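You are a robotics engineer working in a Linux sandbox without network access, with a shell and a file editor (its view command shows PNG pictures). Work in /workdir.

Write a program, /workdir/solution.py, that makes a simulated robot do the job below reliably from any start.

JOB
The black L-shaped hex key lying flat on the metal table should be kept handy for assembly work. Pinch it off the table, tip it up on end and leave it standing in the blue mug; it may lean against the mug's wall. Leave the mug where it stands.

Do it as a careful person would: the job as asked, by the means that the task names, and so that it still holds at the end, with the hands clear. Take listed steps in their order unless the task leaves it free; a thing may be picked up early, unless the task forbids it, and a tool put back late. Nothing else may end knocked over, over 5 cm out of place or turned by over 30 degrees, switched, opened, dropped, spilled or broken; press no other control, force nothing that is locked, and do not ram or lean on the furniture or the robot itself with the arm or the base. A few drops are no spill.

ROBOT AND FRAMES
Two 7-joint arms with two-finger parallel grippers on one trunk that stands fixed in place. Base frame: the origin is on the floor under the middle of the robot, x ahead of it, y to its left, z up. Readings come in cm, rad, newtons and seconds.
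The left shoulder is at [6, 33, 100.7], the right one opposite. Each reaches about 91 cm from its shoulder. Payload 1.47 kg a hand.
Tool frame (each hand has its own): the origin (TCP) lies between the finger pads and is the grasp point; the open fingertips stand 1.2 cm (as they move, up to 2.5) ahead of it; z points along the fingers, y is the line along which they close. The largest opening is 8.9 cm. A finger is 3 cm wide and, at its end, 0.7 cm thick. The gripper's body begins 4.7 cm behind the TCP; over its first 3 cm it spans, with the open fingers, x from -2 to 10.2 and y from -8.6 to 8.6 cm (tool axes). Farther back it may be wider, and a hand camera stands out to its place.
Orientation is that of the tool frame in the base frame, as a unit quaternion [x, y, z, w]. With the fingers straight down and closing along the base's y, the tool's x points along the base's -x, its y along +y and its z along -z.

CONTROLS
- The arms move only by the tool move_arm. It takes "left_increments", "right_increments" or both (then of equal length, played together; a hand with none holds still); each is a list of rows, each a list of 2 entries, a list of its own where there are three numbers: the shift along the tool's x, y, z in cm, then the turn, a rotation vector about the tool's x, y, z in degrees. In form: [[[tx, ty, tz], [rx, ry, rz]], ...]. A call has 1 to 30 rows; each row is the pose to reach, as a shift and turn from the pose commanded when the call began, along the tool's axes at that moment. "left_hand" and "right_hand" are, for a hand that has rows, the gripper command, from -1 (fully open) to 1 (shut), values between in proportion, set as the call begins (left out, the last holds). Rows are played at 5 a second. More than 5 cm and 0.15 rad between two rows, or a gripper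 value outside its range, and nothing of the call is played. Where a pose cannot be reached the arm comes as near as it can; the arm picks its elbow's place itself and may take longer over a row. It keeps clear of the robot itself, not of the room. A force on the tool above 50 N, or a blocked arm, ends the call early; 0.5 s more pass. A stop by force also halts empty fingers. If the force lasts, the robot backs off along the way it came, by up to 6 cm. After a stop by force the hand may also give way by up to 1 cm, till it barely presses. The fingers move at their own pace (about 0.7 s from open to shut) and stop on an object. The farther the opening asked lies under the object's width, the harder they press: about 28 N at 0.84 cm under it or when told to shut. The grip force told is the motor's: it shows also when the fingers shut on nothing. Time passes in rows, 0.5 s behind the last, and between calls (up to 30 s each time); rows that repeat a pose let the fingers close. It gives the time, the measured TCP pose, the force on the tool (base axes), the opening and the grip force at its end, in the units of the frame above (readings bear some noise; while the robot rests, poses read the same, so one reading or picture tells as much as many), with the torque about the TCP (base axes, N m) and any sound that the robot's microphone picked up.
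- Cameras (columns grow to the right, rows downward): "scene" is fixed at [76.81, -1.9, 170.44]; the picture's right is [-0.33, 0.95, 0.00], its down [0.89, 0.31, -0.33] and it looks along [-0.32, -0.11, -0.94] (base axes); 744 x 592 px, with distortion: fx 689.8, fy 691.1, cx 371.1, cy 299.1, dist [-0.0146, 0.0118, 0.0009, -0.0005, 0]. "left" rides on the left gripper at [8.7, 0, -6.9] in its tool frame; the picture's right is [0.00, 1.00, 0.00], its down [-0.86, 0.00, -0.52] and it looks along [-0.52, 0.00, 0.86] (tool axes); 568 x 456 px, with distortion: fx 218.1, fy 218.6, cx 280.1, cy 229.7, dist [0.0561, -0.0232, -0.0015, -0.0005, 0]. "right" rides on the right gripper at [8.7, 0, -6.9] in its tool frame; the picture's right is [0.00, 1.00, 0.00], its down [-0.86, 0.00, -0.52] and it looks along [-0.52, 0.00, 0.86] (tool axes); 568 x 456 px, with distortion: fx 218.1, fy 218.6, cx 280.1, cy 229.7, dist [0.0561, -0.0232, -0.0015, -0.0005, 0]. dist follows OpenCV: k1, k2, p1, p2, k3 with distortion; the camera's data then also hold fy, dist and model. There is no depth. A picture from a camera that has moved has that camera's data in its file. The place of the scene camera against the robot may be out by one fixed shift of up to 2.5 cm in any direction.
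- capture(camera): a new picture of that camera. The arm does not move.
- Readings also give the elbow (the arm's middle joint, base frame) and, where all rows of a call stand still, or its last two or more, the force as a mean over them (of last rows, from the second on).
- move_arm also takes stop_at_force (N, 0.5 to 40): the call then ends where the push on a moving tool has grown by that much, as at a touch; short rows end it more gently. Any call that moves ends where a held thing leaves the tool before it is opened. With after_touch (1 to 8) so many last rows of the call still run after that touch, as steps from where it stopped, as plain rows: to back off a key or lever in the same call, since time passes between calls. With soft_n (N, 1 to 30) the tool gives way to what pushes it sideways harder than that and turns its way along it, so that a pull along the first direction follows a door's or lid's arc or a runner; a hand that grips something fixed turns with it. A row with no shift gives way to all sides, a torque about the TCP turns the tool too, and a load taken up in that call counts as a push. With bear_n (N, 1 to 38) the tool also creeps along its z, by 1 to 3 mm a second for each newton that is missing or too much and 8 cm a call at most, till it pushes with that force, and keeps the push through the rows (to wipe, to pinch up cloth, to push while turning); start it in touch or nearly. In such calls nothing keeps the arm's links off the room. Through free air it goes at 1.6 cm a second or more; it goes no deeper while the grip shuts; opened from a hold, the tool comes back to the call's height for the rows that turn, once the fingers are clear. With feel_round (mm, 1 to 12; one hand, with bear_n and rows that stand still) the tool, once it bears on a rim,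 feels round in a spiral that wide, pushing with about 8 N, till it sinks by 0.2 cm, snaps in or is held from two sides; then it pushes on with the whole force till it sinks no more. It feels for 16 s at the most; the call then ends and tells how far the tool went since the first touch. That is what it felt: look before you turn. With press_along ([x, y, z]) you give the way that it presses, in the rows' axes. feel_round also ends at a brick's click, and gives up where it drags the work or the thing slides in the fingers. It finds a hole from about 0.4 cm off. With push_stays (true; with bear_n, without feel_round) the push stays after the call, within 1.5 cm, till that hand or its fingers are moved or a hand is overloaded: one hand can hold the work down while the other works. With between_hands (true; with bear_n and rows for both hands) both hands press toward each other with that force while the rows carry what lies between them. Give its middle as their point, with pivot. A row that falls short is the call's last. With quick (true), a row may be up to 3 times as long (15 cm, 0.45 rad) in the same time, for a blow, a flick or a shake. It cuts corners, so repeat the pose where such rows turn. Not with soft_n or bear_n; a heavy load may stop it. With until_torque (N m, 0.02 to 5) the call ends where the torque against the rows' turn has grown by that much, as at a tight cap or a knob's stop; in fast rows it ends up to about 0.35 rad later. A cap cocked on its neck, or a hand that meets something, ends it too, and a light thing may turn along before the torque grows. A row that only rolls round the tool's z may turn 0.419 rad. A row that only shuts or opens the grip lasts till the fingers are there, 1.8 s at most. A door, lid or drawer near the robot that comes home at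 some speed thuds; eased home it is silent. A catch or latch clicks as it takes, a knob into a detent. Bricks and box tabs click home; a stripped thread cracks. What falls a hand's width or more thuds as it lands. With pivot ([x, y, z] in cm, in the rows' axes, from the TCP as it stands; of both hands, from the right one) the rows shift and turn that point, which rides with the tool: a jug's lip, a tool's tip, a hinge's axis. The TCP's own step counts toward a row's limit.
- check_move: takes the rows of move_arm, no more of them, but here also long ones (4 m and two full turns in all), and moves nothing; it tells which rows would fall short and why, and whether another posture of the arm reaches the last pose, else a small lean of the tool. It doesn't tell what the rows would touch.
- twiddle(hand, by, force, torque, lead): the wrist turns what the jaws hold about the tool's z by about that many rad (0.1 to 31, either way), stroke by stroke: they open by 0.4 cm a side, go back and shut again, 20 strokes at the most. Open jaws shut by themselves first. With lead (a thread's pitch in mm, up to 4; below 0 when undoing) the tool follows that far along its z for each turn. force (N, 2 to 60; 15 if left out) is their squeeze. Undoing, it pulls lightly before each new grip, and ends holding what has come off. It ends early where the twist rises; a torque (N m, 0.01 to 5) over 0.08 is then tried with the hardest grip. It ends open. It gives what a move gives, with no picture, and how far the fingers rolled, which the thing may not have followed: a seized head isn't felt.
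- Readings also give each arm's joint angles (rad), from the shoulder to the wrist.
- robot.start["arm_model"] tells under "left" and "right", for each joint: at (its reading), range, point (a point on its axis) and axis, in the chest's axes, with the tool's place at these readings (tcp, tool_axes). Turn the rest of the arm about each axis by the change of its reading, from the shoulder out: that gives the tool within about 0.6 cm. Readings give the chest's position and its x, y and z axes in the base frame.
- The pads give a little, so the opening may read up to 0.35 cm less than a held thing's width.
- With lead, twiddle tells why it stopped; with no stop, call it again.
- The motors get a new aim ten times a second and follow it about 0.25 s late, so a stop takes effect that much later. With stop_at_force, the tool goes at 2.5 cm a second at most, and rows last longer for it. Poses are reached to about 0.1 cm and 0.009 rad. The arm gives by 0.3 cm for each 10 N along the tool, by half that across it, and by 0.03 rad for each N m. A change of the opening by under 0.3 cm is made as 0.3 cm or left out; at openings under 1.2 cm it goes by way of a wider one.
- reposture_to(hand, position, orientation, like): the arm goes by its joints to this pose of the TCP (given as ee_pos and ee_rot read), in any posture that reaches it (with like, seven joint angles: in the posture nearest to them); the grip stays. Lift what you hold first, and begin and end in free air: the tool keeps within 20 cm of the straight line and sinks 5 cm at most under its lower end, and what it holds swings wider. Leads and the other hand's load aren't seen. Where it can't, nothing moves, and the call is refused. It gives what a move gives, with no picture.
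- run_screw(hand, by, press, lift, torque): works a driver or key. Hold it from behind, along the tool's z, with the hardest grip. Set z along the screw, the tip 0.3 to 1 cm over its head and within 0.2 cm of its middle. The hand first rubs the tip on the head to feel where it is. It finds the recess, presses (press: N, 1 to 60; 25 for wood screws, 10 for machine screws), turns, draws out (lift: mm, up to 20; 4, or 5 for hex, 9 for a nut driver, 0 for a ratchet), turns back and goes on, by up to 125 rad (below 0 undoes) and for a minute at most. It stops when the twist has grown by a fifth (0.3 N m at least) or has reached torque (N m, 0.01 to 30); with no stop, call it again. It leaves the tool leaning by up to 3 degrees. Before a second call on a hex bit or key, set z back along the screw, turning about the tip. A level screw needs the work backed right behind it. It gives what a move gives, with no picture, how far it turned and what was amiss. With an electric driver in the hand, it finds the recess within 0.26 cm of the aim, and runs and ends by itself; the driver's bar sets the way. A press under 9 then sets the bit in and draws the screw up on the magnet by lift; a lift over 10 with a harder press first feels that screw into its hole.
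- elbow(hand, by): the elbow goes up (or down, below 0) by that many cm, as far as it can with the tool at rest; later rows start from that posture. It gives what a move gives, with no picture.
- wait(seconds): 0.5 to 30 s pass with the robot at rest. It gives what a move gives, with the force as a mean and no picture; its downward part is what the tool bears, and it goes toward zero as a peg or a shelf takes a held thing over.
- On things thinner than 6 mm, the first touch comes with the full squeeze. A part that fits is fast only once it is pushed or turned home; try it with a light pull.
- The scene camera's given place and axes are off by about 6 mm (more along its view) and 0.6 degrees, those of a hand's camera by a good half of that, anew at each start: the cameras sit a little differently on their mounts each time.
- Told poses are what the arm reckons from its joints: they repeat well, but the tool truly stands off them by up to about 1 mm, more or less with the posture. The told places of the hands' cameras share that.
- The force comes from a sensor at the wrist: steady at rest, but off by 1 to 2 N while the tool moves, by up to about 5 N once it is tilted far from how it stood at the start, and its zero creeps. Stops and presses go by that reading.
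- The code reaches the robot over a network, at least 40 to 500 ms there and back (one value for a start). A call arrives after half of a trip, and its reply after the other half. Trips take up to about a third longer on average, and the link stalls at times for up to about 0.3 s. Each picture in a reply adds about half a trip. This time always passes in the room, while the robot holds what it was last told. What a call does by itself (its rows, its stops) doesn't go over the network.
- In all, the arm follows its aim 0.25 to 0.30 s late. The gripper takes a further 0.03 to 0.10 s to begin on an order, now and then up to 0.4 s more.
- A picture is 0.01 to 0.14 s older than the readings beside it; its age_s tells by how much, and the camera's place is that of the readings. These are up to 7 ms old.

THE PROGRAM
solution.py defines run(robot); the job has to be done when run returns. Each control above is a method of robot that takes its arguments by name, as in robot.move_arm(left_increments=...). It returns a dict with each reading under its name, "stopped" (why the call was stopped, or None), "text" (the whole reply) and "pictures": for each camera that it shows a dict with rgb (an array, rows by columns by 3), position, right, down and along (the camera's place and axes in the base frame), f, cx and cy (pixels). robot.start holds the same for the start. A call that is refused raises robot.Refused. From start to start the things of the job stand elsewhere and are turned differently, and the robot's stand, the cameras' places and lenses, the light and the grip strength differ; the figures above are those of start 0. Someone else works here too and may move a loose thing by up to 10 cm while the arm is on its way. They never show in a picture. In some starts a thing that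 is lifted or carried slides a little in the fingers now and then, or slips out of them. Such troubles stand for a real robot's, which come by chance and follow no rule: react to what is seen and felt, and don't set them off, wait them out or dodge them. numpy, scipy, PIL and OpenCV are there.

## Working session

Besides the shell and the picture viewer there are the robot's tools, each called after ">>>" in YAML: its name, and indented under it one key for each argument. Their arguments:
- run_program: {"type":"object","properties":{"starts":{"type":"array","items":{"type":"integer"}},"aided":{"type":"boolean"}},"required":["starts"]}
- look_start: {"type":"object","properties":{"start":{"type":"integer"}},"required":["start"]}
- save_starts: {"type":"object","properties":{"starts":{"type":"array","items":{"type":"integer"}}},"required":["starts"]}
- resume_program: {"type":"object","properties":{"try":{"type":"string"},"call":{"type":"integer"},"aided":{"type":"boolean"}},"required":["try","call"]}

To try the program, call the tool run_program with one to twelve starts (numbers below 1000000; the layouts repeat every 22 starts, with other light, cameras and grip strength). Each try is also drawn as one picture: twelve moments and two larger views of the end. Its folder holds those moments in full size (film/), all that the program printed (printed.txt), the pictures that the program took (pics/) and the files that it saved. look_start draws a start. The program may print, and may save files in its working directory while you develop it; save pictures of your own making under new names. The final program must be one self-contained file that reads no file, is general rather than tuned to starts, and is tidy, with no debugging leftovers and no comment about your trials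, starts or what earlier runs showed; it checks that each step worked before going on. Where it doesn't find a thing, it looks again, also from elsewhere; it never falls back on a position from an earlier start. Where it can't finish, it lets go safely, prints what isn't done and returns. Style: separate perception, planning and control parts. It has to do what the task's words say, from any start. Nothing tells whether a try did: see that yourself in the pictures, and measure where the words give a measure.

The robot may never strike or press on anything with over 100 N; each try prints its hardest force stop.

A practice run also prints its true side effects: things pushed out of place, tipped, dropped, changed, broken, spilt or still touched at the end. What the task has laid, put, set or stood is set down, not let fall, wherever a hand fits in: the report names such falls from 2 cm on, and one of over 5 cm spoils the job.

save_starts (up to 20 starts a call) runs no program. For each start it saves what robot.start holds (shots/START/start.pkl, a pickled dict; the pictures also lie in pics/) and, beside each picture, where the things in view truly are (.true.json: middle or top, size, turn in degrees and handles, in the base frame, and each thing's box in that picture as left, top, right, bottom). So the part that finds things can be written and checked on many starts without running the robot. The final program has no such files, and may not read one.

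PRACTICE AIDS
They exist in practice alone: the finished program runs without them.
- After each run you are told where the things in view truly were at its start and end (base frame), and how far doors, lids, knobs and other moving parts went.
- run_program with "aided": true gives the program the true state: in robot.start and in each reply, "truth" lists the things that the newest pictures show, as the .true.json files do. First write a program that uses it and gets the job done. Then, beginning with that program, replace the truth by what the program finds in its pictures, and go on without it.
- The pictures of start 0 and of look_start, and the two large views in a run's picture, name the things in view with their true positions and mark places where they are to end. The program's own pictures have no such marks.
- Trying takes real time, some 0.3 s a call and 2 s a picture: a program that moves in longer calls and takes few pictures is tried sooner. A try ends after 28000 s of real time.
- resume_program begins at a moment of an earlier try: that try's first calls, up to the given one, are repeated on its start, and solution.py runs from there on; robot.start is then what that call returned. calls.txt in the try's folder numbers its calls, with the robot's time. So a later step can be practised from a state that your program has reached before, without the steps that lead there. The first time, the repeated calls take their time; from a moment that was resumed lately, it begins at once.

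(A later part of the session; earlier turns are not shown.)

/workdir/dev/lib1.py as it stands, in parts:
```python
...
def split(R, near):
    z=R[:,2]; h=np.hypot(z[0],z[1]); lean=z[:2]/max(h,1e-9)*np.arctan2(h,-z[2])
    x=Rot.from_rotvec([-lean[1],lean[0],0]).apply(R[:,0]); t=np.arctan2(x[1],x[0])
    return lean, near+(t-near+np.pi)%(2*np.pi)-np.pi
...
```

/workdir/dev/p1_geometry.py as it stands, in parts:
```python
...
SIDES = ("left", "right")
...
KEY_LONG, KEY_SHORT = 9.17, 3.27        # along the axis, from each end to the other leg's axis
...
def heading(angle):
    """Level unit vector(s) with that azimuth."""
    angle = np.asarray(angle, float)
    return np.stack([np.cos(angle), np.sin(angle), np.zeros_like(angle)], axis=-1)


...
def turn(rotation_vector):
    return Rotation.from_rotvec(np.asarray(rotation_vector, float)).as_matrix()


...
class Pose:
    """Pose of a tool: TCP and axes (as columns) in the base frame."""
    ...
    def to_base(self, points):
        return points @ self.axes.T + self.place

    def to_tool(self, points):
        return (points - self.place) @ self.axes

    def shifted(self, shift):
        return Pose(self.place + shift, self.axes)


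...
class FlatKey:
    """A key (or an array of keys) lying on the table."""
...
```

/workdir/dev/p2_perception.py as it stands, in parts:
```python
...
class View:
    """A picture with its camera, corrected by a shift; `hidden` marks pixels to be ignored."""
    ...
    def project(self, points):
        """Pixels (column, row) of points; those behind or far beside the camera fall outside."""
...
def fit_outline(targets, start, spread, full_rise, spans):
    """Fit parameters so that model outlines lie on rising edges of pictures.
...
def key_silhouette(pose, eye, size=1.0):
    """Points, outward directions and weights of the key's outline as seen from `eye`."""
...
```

>>> run_program:
  starts: [0,2,6,7,21,22]
  aided: true

```text
start 0: the program ran to its end; ended at 85 s after 48 calls; force stops 0; side effects: none; picture: runs/005_start0/film.png
truly, at the start (base frame, cm): large hex key middle [71.3, 0.8, 85.3], turned -32.0 degrees; mug top [61.6, -28.6, 85.7], turned 76.0 degrees; mug middle [62.0, -26.9, 89.7], turned 76.0 degrees
truly, at the end (base frame, cm): large hex key middle [71.3, 0.8, 85.3], turned -32.0 degrees; mug top [61.6, -28.6, 85.7], turned 76.0 degrees; mug middle [62.0, -26.9, 89.7], turned 76.0 degrees
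left True None [-0.578, -0.218, -0.03, 1.724, -0.007, 1.639, -0.895] 2.9
right True None [-0.588, -0.22, -0.019, 1.726, -0.003, 1.635, -0.894] 5.8
left True [0.01, 0.312, 0.525, 1.827, -0.326, 0.445, 0.225]
left True [0.281, 0.358, 0.26, 1.569, -0.14, 0.791, 1.684]
left False [-0.157, 0.468, 0.819, 1.553, -0.476, 0.848, -1.326]
left True [0.04, 0.318, 0.49, 1.845, -0.323, 0.419, 0.222]
right True [-0.089, 0.246, 0.565, 1.915, -0.272, 0.417, 0.183]
right True [-0.241, 0.382, 0.82, 1.651, -0.407, 0.806, -1.351]
right False [0.154, 0.293, 0.34, 1.663, -0.145, 0.764, 1.688]
right True [-0.061, 0.257, 0.536, 1.927, -0.298, 0.393, 0.208]

start 2: the program ran to its end; ended at 82 s after 46 calls; force stops 0; side effects: none; picture: runs/005_start2/film.png
truly, at the start (base frame, cm): large hex key middle [66.7, -8.8, 85.3], turned 48.0 degrees; mug top [70.5, -26.4, 85.7], turned 48.0 degrees
truly, at the end (base frame, cm): large hex key middle [66.7, -8.8, 85.3], turned 48.0 degrees; mug top [70.5, -26.4, 85.7], turned 48.0 degrees
left True None [-0.581, -0.218, -0.026, 1.724, -0.003, 1.639, -0.894] 2.8
right True None [-0.581, -0.216, -0.024, 1.721, -0.005, 1.639, -0.892] 5.6
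left True [0.066, 0.351, 0.606, 1.798, -0.407, 0.469, 0.272]
left True [0.342, 0.386, 0.332, 1.541, -0.176, 0.806, 1.698]
left False [-0.059, 0.508, 0.867, 1.525, -0.534, 0.871, -1.293]
left True [0.129, 0.346, 0.529, 1.819, -0.377, 0.433, 0.258]
right True [-0.274, -0.005, 0.646, 2.19, -0.007, 0.342, 0.007]
right True [-0.265, 0.068, 0.651, 1.955, -0.072, 0.7, -1.552]
right False [-0.089, 0.058, 0.471, 1.96, -0.049, 0.688, 1.634]
right True [-0.113, 0.009, 0.483, 2.21, -0.019, 0.311, 0.017]

start 6: the program ran to its end; ended at 91 s after 46 calls; force stops 0; side effects: none; picture: runs/005_start6/film.png
truly, at the start (base frame, cm): large hex key middle [71.4, 12.9, 85.3], turned -50.0 degrees; mug top [62.3, -14.3, 85.7], turned -106.0 degrees; mug middle [61.8, -16.0, 89.7], turned -106.0 degrees
truly, at the end (base frame, cm): large hex key middle [71.4, 12.9, 85.3], turned -50.0 degrees; mug top [62.3, -14.3, 85.7], turned -106.0 degrees
left True None [-0.585, -0.218, -0.023, 1.724, -0.003, 1.639, -0.899] 3.7
right True None [-0.588, -0.222, -0.021, 1.728, -0.002, 1.632, -0.897] 6.5
left True [-0.117, 0.197, 0.459, 1.963, -0.202, 0.4, 0.141]
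left True [0.112, 0.25, 0.241, 1.716, -0.098, 0.749, 1.663]
left False [-0.328, 0.318, 0.747, 1.71, -0.33, 0.775, -1.395]
left True [-0.124, 0.209, 0.461, 1.981, -0.225, 0.367, 0.161]
right True [0.19, 0.527, 0.485, 1.522, -0.419, 0.56, 0.26]
right True [0.12, 0.714, 0.754, 1.169, -0.583, 1.007, -1.328]
right False [0.429, 0.602, 0.223, 1.199, -0.159, 0.92, 1.676]
right True [0.169, 0.545, 0.51, 1.534, -0.454, 0.545, 0.281]

start 7: the program ran to its end; ended at 85 s after 46 calls; force stops 0; side effects: none; picture: runs/005_start7/film.png
truly, at the start (base frame, cm): large hex key middle [61.3, -8.3, 85.3], turned 34.0 degrees; mug top [72.4, -41.1, 85.7], turned 123.0 degrees; mug middle [71.4, -39.6, 89.7], turned 123.0 degrees; round flask middle [86.8, 5.5, 91.8], turned -90.0 degrees
truly, at the end (base frame, cm): large hex key middle [61.3, -8.3, 85.3], turned 34.0 degrees; mug top [72.4, -41.1, 85.7], turned 123.0 degrees
left True None [-0.574, -0.222, -0.031, 1.728, -0.005, 1.634, -0.894] 3.3
right True None [-0.574, -0.22, -0.031, 1.728, -0.007, 1.637, -0.894] 6.3
left True [-0.096, 0.202, 0.742, 1.993, -0.3, 0.4, 0.208]
left True [0.171, 0.243, 0.497, 1.747, -0.169, 0.75, 1.705]
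left False [-0.257, 0.372, 1.016, 1.737, -0.461, 0.798, -1.307]
left True [-0.047, 0.213, 0.689, 2.005, -0.312, 0.375, 0.222]
right True [-0.271, -0.11, 0.691, 2.274, 0.178, 0.346, -0.134]
right True [-0.15, -0.035, 0.569, 2.051, 0.023, 0.682, -1.611]
right False [-0.183, -0.037, 0.6, 2.053, 0.035, 0.681, 1.578]
right True [-0.063, -0.08, 0.487, 2.295, 0.084, 0.305, -0.059]

start 21: the program ran to its end; ended at 88 s after 48 calls; force stops 0; side effects: none; picture: runs/005_start21/film.png
truly, at the start (base frame, cm): large hex key middle [66.6, 2.8, 85.3], turned 43.0 degrees; mug top [77.7, -20.5, 85.7], turned -143.0 degrees
truly, at the end (base frame, cm): large hex key middle [66.6, 2.8, 85.3], turned 43.0 degrees; mug top [77.7, -20.5, 85.7], turned -143.0 degrees
left True None [-0.581, -0.22, -0.024, 1.728, -0.005, 1.634, -0.897] 3.1
right True None [-0.583, -0.218, -0.024, 1.724, -0.005, 1.635, -0.895] 6.1
left True [-0.087, 0.188, 0.599, 1.986, -0.236, 0.393, 0.164]
left True [0.157, 0.241, 0.374, 1.731, -0.131, 0.756, 1.686]
left False [-0.271, 0.333, 0.878, 1.721, -0.384, 0.791, -1.356]
left True [-0.068, 0.202, 0.579, 1.997, -0.262, 0.372, 0.185]
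right True [-0.094, 0.18, 0.604, 2.0, -0.23, 0.389, 0.157]
right True [-0.29, 0.319, 0.89, 1.742, -0.374, 0.778, -1.36]
right False [0.14, 0.232, 0.389, 1.747, -0.133, 0.749, 1.688]
right True [-0.129, 0.201, 0.639, 2.012, -0.286, 0.365, 0.204]

start 22: the program ran to its end; ended at 87 s after 48 calls; force stops 0; side effects: none; picture: runs/005_start22/film.png
truly, at the start (base frame, cm): large hex key middle [71.3, 0.8, 85.3], turned -32.0 degrees; mug top [61.6, -28.6, 85.7], turned 76.0 degrees; mug middle [62.0, -26.9, 89.7], turned 76.0 degrees
truly, at the end (base frame, cm): large hex key middle [71.3, 0.8, 85.3], turned -32.0 degrees; mug top [61.6, -28.6, 85.7], turned 76.0 degrees; mug middle [62.0, -26.9, 89.7], turned 76.0 degrees
left True None [-0.632, -0.223, 0.017, 1.73, 0.005, 1.632, -0.901] 5.5
right True None [-0.569, -0.222, -0.033, 1.728, -0.01, 1.634, -0.89] 8.7
left True [-0.01, 0.297, 0.511, 1.843, -0.3, 0.445, 0.206]
left True [0.251, 0.347, 0.251, 1.58, -0.117, 0.796, 1.672]
left False [-0.19, 0.445, 0.808, 1.574, -0.449, 0.84, -1.332]
left True [0.012, 0.304, 0.483, 1.859, -0.297, 0.417, 0.206]
right True [0.016, 0.311, 0.496, 1.817, -0.304, 0.452, 0.208]
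right True [-0.176, 0.473, 0.82, 1.536, -0.473, 0.86, -1.328]
right False [0.218, 0.365, 0.305, 1.553, -0.152, 0.803, 1.691]
right True [-0.017, 0.326, 0.529, 1.834, -0.342, 0.422, 0.232]
```

```bash
cd /workdir/dev && cat > /tmp/c1.py <<'E'
import pickle,glob
for f in 'p1_geometry p2_perception p2b_table p3_planning'.split(): exec(open(f'/workdir/dev/{f}.py').read())
np.set_printoptions(precision=2,suppress=True,linewidth=150)
OUT=[]
for d in sorted(glob.glob('/workdir/runs/005_start*')):
    D=pickle.load(open(d+'/cal.pkl','rb'))
    for side in SIDES:
        E=[e for e in D if e['side']==side]; k=E[0]['truth'][0]; y=np.radians(k['yaw'])
        mid=np.array(k['centre'])+(KEY_LONG/2-4.75)*heading(y)-1.47*heading(y+np.pi/2); mid[2]=85.3
        T=[]; init=[]
        for e in E[:4]:
            v=View(e['pic']); R=e['pose'][1]
            def outline(val,v=v,R=R):
                key=FlatKey(np.array([val[6],val[7],85.3]),val[8],1)
                pose=key.pose().shifted((1-val[9])*KEY_LONG/2*heading(key.yaw))
                eye=v.place+R@val[:3]
                p,o,w=key_silhouette(pose,eye,val[9]); Q=turn(R@val[3:6])
                return (p-eye)@Q+v.place,o,w
            T.append((v,v.light,outline))
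        val,m=fit_outline(T,[0,0,0,0,0,0,mid[0],mid[1],y,1],[.5,.5,.5,.006,.006,.006,.05,.05,.01,.02],15,(12,8,5,3,2))
        print(d[-8:],side,'off',val[:3],'rot deg',np.degrees(val[3:6]),'key',val[6:8]-mid[:2],'scale %.3f m %.2f'%(val[9],m),'told',Pose(*E[0]['pose']).to_tool(E[0]['pic']['position']))
        for e in E: e['cal']=val[:6]; OUT.append(e)
pickle.dump(OUT,open('/tmp/cal.pkl','wb'))
L=[]
for e in (OUT[3],OUT[5],OUT[6],OUT[10],OUT[12],OUT[13]):
    P=Pose(*e['pose']); v=View(e['pic'],P.axes@e['cal'][:3]); v.axes=turn(P.axes@e['cal'][3:])@v.axes
    c=v.project(P.to_base(np.array([1,e['w']/2+0.5,0.6]))).astype(int)
    x0,y0=c[0]-45,c[1]-45; S=5
    im=cv2.resize((255*(v.rgb[y0:y0+110,x0:x0+110,::-1]/255)**0.6).astype(np.uint8),None,fx=S,fy=S,interpolation=cv2.INTER_CUBIC)
    tip=2.55 if e['w']<3 else 1.2; h=e['w']/2
    for pts,col in (([(-1.58,h,tip),(1.58,h,tip),(1.58,h+.7,tip),(1.58,h+.7,tip-4.85)],(0,0,255)),([(.75,h+.7,tip-1.3),(.75,h+1.5,tip-1.3),(.75,h+1.5,tip-4.5)],(0,255,0))):
        q=(v.project(P.to_base(np.array(pts)))-[x0,y0]+0.5)*S-0.5; cv2.polylines(im,[q.round().astype(np.int32)],False,col,1)
    L.append(im)
cv2.imwrite('/tmp/a.png',np.vstack([np.hstack(L[:3]),np.hstack(L[3:])]))
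E
python3 /tmp/c1.py
```

```text
5_start0 left off [ 0.37  0.13 -0.38] rot deg [-0.11 -0.03  0.04] key [-0.02 -0.05] scale 0.978 m 1.00 told [ 8.72  0.04 -6.83]
5_start0 right off [-0.81  0.37  0.66] rot deg [-0.04 -0.25 -0.11] key [-0.13  0.02] scale 0.970 m 1.00 told [ 8.58  0.05 -6.93]
5_start2 left off [-0.02 -0.44 -0.54] rot deg [ 0.14 -0.03  0.11] key [-0.01 -0.01] scale 0.993 m 1.00 told [ 8.61  0.03 -6.93]
5_start2 right off [0.18 0.17 0.1 ] rot deg [-0.06 -0.01 -0.13] key [-0.03  0.07] scale 0.996 m 1.00 told [ 8.69 -0.07 -6.89]
_start21 left off [ 0.01 -0.08 -0.75] rot deg [-0.07 -0.03  0.1 ] key [-0.01 -0.09] scale 0.994 m 1.00 told [ 8.69  0.07 -6.86]
_start21 right off [-0.11 -0.41 -0.47] rot deg [ 0.04 -0.08  0.17] key [-0.08 -0.12] scale 0.975 m 1.00 told [ 8.56  0.03 -6.9 ]
_start22 left off [ 0.05 -0.03  0.08] rot deg [-0.08  0.04 -0.15] key [0.03 0.01] scale 0.989 m 0.99 told [ 8.52  0.03 -6.93]
_start22 right off [ 0.24  0.02 -0.34] rot deg [-0.08  0.01  0.06] key [ 0.06 -0.01] scale 1.003 m 1.00 told [ 8.69 -0.06 -6.89]
5_start6 left off [-0.19 -0.27 -0.87] rot deg [ 0.04 -0.19 -0.06] key [0.05 0.  ] scale 0.993 m 1.00 told [ 8.72 -0.09 -6.82]
5_start6 right off [-0.2  -0.23  0.01] rot deg [-0.04 -0.11  0.21] key [ 0.02 -0.06] scale 0.990 m 1.00 told [ 8.58  0.09 -6.88]
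5_start7 left off [-0.3   0.11  0.55] rot deg [-0.19  0.15  0.04] key [-0.15  0.04] scale 0.999 m 1.00 told [ 8.61  0.04 -6.92]
5_start7 right off [-0.11 -0.22 -0.24] rot deg [-0.15  0.    0.16] key [-0.   -0.02] scale 0.988 m 1.00 told [ 8.69 -0.03 -6.89]
```

View /tmp/a.png

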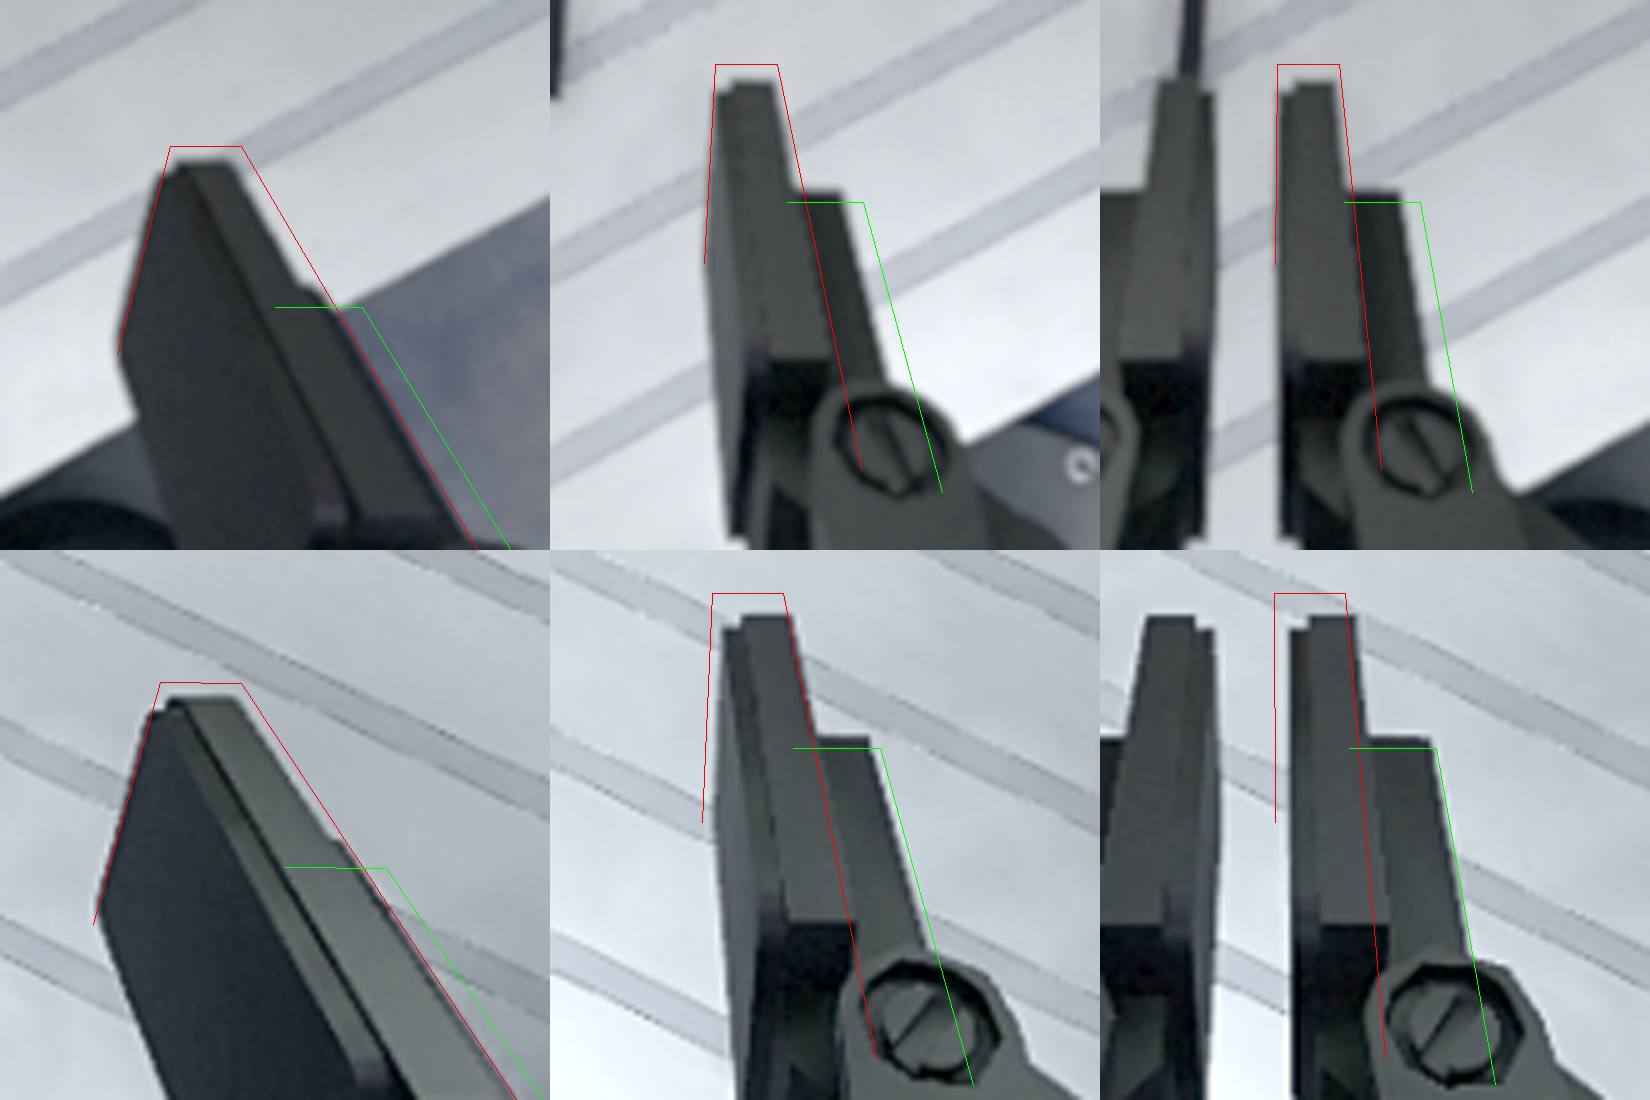

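```bash
cd /workdir; ls; ls dev runs; cat dev/p1_geometry.py dev/p2_perception.py
```

```text
dev
pics
runs
shots
solution.py
start0
dev:
e1.py
e2.py
e3.py
kin.py
lib0.py
lib1.py
p1_geometry.py
p2_perception.py
p2b_table.py
p3_planning.py
p4_control.py

runs:
003_start0
004_start0
005_start0
005_start2
005_start21
005_start22
005_start6
005_start7
"""Pinch the hex key off the table, tip it up and stand it in the blue mug.

The key is pinched near the tip of its long arm with the hand leaning along it. Turning the
hand then hangs the key upright, short leg down, and it is lowered until it touches the mug's
floor. Where no arm can both pinch it that way and reach the mug, the key is first laid down
at a free spot from which one can.

Units are cm and rad; places are in the base frame unless said otherwise.
"""
from dataclasses import dataclass, replace

import cv2
import numpy as np
from scipy import ndimage, optimize
from scipy.spatial.transform import Rotation

# ======================================================================================
# Dimensions and geometry
# ======================================================================================

SIDES = ("left", "right")
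UP = np.array([0.0, 0.0, 1.0])

TABLE_HEIGHT = 85.0                     # nominal; felt with the fingertips at each pinch
CLUTTER_HEIGHT = 14.0                   # assumed for whatever else stands on the table

KEY_LONG, KEY_SHORT = 9.17, 3.27        # along the axis, from each end to the other leg's axis
KEY_BEND, KEY_RADIUS = 0.9, 0.32
MUG_HEIGHT, MUG_FLOOR = 9.5, 0.7
MUG_INNER, MUG_GLAZE, MUG_OUTER = 3.55, 3.74, 3.9   # the white inside ends at MUG_GLAZE
MUG_HANDLE = 7.8                        # how far the handle stands out from the mug's axis

FULL_OPENING = 8.9
PAD_CORNER = np.array([-1.55, 0.0, 2.55])           # lowest point of a leaning pinch (tool frame)
WRIST_BACK, WRIST_OFFSET, ARM_LENGTH = 24.7, 7.6, 64.9


def heading(angle):
    """Level unit vector(s) with that azimuth."""
    angle = np.asarray(angle, float)
    return np.stack([np.cos(angle), np.sin(angle), np.zeros_like(angle)], axis=-1)


def azimuth(vector):
    return np.arctan2(vector[..., 1], vector[..., 0])


def wrap(angle):
    return (angle + np.pi) % (2 * np.pi) - np.pi


def length(vector):
    return np.linalg.norm(vector, axis=-1)


def unit(vector):
    return vector / np.maximum(length(vector)[..., None], 1e-9)


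def turn(rotation_vector):
    return Rotation.from_rotvec(np.asarray(rotation_vector, float)).as_matrix()


@dataclass(frozen=True)
class Pose:
    """Pose of a tool: TCP and axes (as columns) in the base frame."""
    place: np.ndarray
    axes: np.ndarray

    def to_base(self, points):
        return points @ self.axes.T + self.place

    def to_tool(self, points):
        return (points - self.place) @ self.axes

    def shifted(self, shift):
        return Pose(self.place + shift, self.axes)


def key_outline_axis(step=0.4):
    """Points and tangents of the key's axis from tip to toe, in the key's own frame.

    That frame has its origin at the tip, x along the long arm and y along the short leg.
    """
    straight = np.arange(0.0, KEY_LONG - KEY_BEND, step)
    bend = np.linspace(0.0, np.pi / 2, 5)
    leg = np.linspace(KEY_BEND, KEY_SHORT, 8)[1:]
    points = np.vstack([
        np.outer(straight, [1, 0, 0]),
        [KEY_LONG - KEY_BEND, KEY_BEND, 0] + KEY_BEND * heading(bend - np.pi / 2),
        [KEY_LONG, 0, 0] + np.outer(leg, [0, 1, 0])])
    tangents = heading(np.concatenate([np.zeros(len(straight)), bend, np.full(len(leg), np.pi / 2)]))
    return points, tangents


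KEY_AXIS, KEY_TANGENTS = key_outline_axis()


@dataclass(frozen=True)
class FlatKey:
    """A key (or an array of keys) lying on the table."""
    middle: np.ndarray      # of the long arm's axis
    yaw: float              # from the tip toward the bend
    hand: int               # +1: the short leg points to the left of that

    def point(self, along, across=0.0):
        return (self.middle + (along - KEY_LONG / 2) * heading(self.yaw)
                + across * self.hand * heading(self.yaw + np.pi / 2))

    def pose(self):
        x, y = heading(self.yaw), self.hand * heading(self.yaw + np.pi / 2)
        return Pose(self.point(0.0), np.column_stack([x, y, np.cross(x, y)]))


# ======================================================================================
# Perception
# ======================================================================================

class View:
    """A picture with its camera, corrected by a shift; `hidden` marks pixels to be ignored."""

    def __init__(self, picture, shift=0.0, hidden=None):
        self.picture = picture
        self.place = np.asarray(picture["position"], float) + shift
        self.axes = np.array([picture[name] for name in ("right", "down", "along")], float).T
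        self.rgb = np.asarray(picture["rgb"], np.float32)[:, :, :3]
        self.shown = np.ones(self.rgb.shape[:2], np.float32)
        if hidden is not None:
            self.shown[hidden] = 0.0
        self.shown[:2] = self.shown[-2:] = self.shown[:, :2] = self.shown[:, -2:] = 0.0
        red, blue = self.rgb[..., 0], self.rgb[..., 2]
        self.light = self.rgb.max(axis=2)
        self.blue = np.clip((blue - red) / (blue + red + 40.0), 0.0, 1.0)

    def project(self, points):
        """Pixels (column, row) of points; those behind or far beside the camera fall outside."""
        local = (points - self.place) @ self.axes
        depth = np.maximum(local[..., 2], 1e-3)
        x, y = local[..., 0] / depth, local[..., 1] / depth
        k1, k2, p1, p2, k3 = self.picture.get("dist", np.zeros(5))
        r2 = np.minimum(x * x + y * y, 3.0)
        radial = 1 + r2 * (k1 + r2 * (k2 + r2 * k3))
        u = x * radial + 2 * p1 * x * y + p2 * (r2 + 2 * x * x)
        v = y * radial + 2 * p2 * x * y + p1 * (r2 + 2 * y * y)
        pixels = np.stack([self.picture["f"] * u + self.picture["cx"],
                           self.picture.get("fy", self.picture["f"]) * v + self.picture["cy"]], axis=-1)
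        return np.clip(pixels, -1e4, 1e4)

    @staticmethod
    def at_pixels(channel, pixels):
        return ndimage.map_coordinates(channel, [pixels[..., 1], pixels[..., 0]], order=1)

    def sample(self, channel, points):
        return self.at_pixels(channel, self.project(points))

    def shows(self, points):
        return self.sample(self.shown, points) > 0.99


class Grid:
    """A level raster over the arms' working area; the first index runs along x."""
    LOW, HIGH = np.array([35.0, -85.0]), np.array([110.0, 85.0])

    def __init__(self, cell):
        self.cell = cell
        self.x, self.y = (np.arange(low, high, cell) for low, high in zip(self.LOW, self.HIGH))

    def points(self, height):
        x, y = np.meshgrid(self.x, self.y, indexing="ij")
        return np.stack([x, y, np.full_like(x, height)], axis=-1)

    def look_up(self, raster, points):
        index = np.rint((points[..., :2] - self.LOW) / self.cell).astype(int)
        return raster[np.clip(index[..., 0], 0, len(self.x) - 1), np.clip(index[..., 1], 0, len(self.y) - 1)]

    def disk(self, diameter):
        size = int(diameter / self.cell) | 1
        return cv2.getStructuringElement(cv2.MORPH_ELLIPSE, (size, size))


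def find_edges(view, channel, pixels, normals, span):
    """Nearest strong rise of the channel along each normal: its offset (px) and its height."""
    steps = np.arange(-span - 1.5, span + 1.51, 0.25)
    lines = pixels[:, None] + steps[:, None] * normals[:, None]
    profile = view.at_pixels(channel, lines)
    slope = ndimage.gaussian_filter1d(profile, 3.0, axis=1, order=1, mode="nearest") * 4.0
    best = np.argmax(slope * np.exp(-0.5 * (steps / (1.5 * span)) ** 2) * (abs(steps) <= span), axis=1)
    near = abs(steps - steps[best][:, None]) <= 1.5
    peak = slope[np.arange(len(best)), best]
    weight = np.maximum(slope - 0.5 * peak[:, None], 0.0) * near
    offset = (weight * steps).sum(axis=1) / np.maximum(weight.sum(axis=1), 1e-9)
    clear = np.where(near, view.at_pixels(view.shown, lines), 1.0).min(axis=1) > 0.99
    return offset, np.where(clear, np.maximum(peak, 0.0), 0.0)


def fit_outline(targets, start, spread, full_rise, spans):
    """Fit parameters so that model outlines lie on rising edges of pictures.

    `targets` lists (view, channel, outline), where outline(parameters) gives points, outward
    directions and weights. `spread` is how far each parameter may be expected to stray from
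    `start`, `full_rise` the slope of an edge that counts fully, and `spans` how far (px) to
    search in each round. Returns the parameters and the share of the outline that was matched.
    """
    start, spread = np.asarray(start, float), np.asarray(spread, float)
    values = np.append(start, 0.0)      # the last value: how much blur widens the outline (px)
    for span in spans:
        found = []
        for view, channel, outline in targets:
            points, outward, weights = outline(values[:-1])
            pixels = view.project(points)
            normals = unit(view.project(points + 0.02 * outward) - pixels)
            offset, rise = find_edges(view, channel, pixels, normals, span)
            found.append((pixels + offset[:, None] * normals, normals,
                          weights * np.minimum(rise / full_rise, 1.0), weights * view.shows(points)))
        trust, possible = (np.concatenate([edges[i] for edges in found]) for i in (2, 3))

        def misses(trial, found=found):
            return np.concatenate([((view.project(outline(trial[:-1])[0]) - edges) * normals).sum(axis=1) + trial[-1]
                                   for (view, _, outline), (edges, normals, _, _) in zip(targets, found)])

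        def residuals(trial, trust=trust, soft=max(0.25 * span, 0.6), misses=misses):
            miss = misses(trial)
            robust = np.sign(miss) * soft * np.sqrt(np.log1p((miss / soft) ** 2))
            return np.concatenate([trust * robust, (trial[:-1] - start) / spread, [trial[-1] / 0.4]])

        values = optimize.least_squares(residuals, values, x_scale=np.append(spread, 0.4), max_nfev=15).x
    matched = trust[abs(misses(values)) < 1.0].sum() / max(possible.sum(), 1e-9)
    return values[:-1], matched


# ---- the key -------------------------------------------------------------------------

def key_silhouette(pose, eye, size=1.0):
    """Points, outward directions and weights of the key's outline as seen from `eye`."""
    axis, tangents = pose.to_base(KEY_AXIS * size), KEY_TANGENTS @ pose.axes.T
    beside = unit(np.cross(tangents, axis - eye))
    points = [axis[1:-1] + sign * KEY_RADIUS * beside[1:-1] for sign in (1, -1)]
    outward = [sign * beside[1:-1] for sign in (1, -1)]
    for end, sign in ((0, -1), (-1, 1)):
        onward, ray = sign * tangents[end], unit(axis[end] - eye)
        over_face = -np.sign(onward @ ray) * unit(ray - onward * (onward @ ray))
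        points.append(axis[end] + 0.9 * KEY_RADIUS * over_face + np.outer([-0.1, 0, 0.1], beside[end]))
        outward.append(np.tile(onward, (3, 1)))
    points, outward = np.vstack(points), np.vstack(outward)
    weights = np.ones(len(points))
    weights[-6:] = 2.0
    return points, outward, weights


def edge_contrast(view, points):
    """The slope that a black thing's edge has at least, before the background at those points."""
    return 0.12 * max(np.percentile(view.sample(view.light, points), 70), 50.0)


def spot_key(view, table_height):
    """Best match of a thin black L on a light ground: the key and the match's score (0 to 1)."""
    grid = Grid(0.2)
    cells = grid.points(table_height + KEY_RADIUS)
    shown, light = view.shows(cells), view.sample(view.light, cells)
    ground = cv2.morphologyEx(light * shown, cv2.MORPH_CLOSE, grid.disk(1.7))
    dark = np.where(shown & (ground > 55), 1 - light / np.maximum(ground, 1.0), 0.0)
    bare = np.where(shown & (ground > 55), np.clip(1.6 - 2 * dark, 0, 1), 0.0)
    dark = np.clip(1.5 * dark - 0.15, 0, 1)
    middles = cells[(dark > 0.5) & (dark >= ndimage.maximum_filter(dark, 3) - 0.15)]
    if not len(middles):
        return None, 0.0

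    along = np.linspace(0.4, KEY_LONG - KEY_BEND, 10)
    across = np.array([1.2, 2.0, 2.8])
    parts = [(dark, [(u, 0.0) for u in along]),
             (dark, [(KEY_LONG, v) for v in across]),
             (bare, [(u, v) for u in along[:-1:2] for v in (-1.1, 1.1)]
              + [(KEY_LONG + u, 2.2) for u in (-1.1, 1.1)]),
             (bare, [(-1.0, 0.0), (KEY_LONG + 1.1, 0.0), (KEY_LONG, KEY_SHORT + 1.0), (KEY_LONG, -1.1)])]
    best, best_score = None, 0.0
    for yaw in np.radians(np.arange(-180, 180, 4.0)):
        line = middles[:, None] + np.outer([-3.0, -1.5, 1.5, 3.0], heading(yaw))
        places = middles[grid.look_up(dark, line).mean(axis=1) > 0.4]
        for hand in (1, -1) if len(places) else ():
            keys = FlatKey(places, yaw, hand)
            score = np.prod([np.mean([grid.look_up(raster, keys.point(*spot)) for spot in spots], axis=0)
                             for raster, spots in parts], axis=0)
            if score.max() > best_score:
                best, best_score = FlatKey(places[score.argmax()], yaw, hand), score.max()
    return best, best_score


def measure_key(view, guess):
    """Refine a lying key's place and yaw on its outline. Also gives the share matched."""
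    def as_key(values):
        return FlatKey(np.array([values[0], values[1], guess.middle[2]]), values[2], guess.hand)

    def outline(values):
        key = as_key(values)
        pose = key.pose().shifted((1 - values[3]) * KEY_LONG / 2 * heading(key.yaw))
        return key_silhouette(pose, view.place, values[3])

    around = np.array([guess.point(u, v) for u in range(10) for v in (-1.2, 1.2)])
    values, matched = fit_outline([(view, view.light, outline)], [*guess.middle[:2], guess.yaw, 1.0],
                                  [1.0, 1.0, 0.2, 0.04], edge_contrast(view, around), (5, 3, 2))
    return as_key(values), matched


def find_key(view, table_height):
    """The key lying on the table, or None if the picture does not show it."""
    guess, score = spot_key(view, table_height)
    if score < 0.35:
        return None
    key, matched = measure_key(view, guess)
    return key if matched > 0.55 else None


# ---- the mug -------------------------------------------------------------------------

def spot_mug(view, table_height):
    """Best match of a white round opening with blue around it: its middle and the score."""
    grid = Grid(0.25)
    cells = grid.points(table_height + MUG_HEIGHT)
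    pixels = view.project(cells)
    blue, white = (view.at_pixels(channel * view.shown, pixels) for channel in (view.blue, view.rgb[..., 0]))
    middles = cells[(blue < 0.25) & (ndimage.distance_transform_edt(blue < 0.3) * grid.cell < MUG_HANDLE - 2.5)]
    if not len(middles):
        return None, 0.0
    spokes = heading(np.linspace(0, 2 * np.pi, 28, endpoint=False))

    def ring(raster, *radii):
        return np.max([grid.look_up(raster, middles[:, None] + radius * spokes) for radius in radii], axis=0)

    step = np.clip((ring(blue, 3.9, 4.15) - ring(blue, 3.3)) / 0.25, 0, 1)
    lining = np.clip(ring(white, 3.35, 3.6) / 90.0, 0, 1)
    neutral = np.clip(1.5 - ring(blue, 1.5, 2.8) / 0.16, 0, 1)
    score = (np.sqrt(step) * lining).mean(axis=1) * lining.mean(axis=1) * neutral.mean(axis=1) ** 2
    return middles[score.argmax()], score.max()


def measure_mug(view, guess):
    """Refine the middle of the mug's rim on the line between its white and its blue glaze."""
    spokes = heading(np.linspace(0, 2 * np.pi, 72, endpoint=False))

    def outline(values):
        return np.append(values, guess[2]) + MUG_GLAZE * spokes, spokes, np.ones(len(spokes))

    values, matched = fit_outline([(view, view.blue, outline)], guess[:2], [1.0, 1.0], 0.05, (5, 3, 2))
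    return np.append(values, guess[2]), matched


def find_mug(view, table_height):
    """The middle of the mug's rim, or None if the picture does not show it."""
    guess, score = spot_mug(view, table_height)
    if score < 0.3:
        return None
    rim, matched = measure_mug(view, guess)
    return rim if matched > 0.3 else None
```

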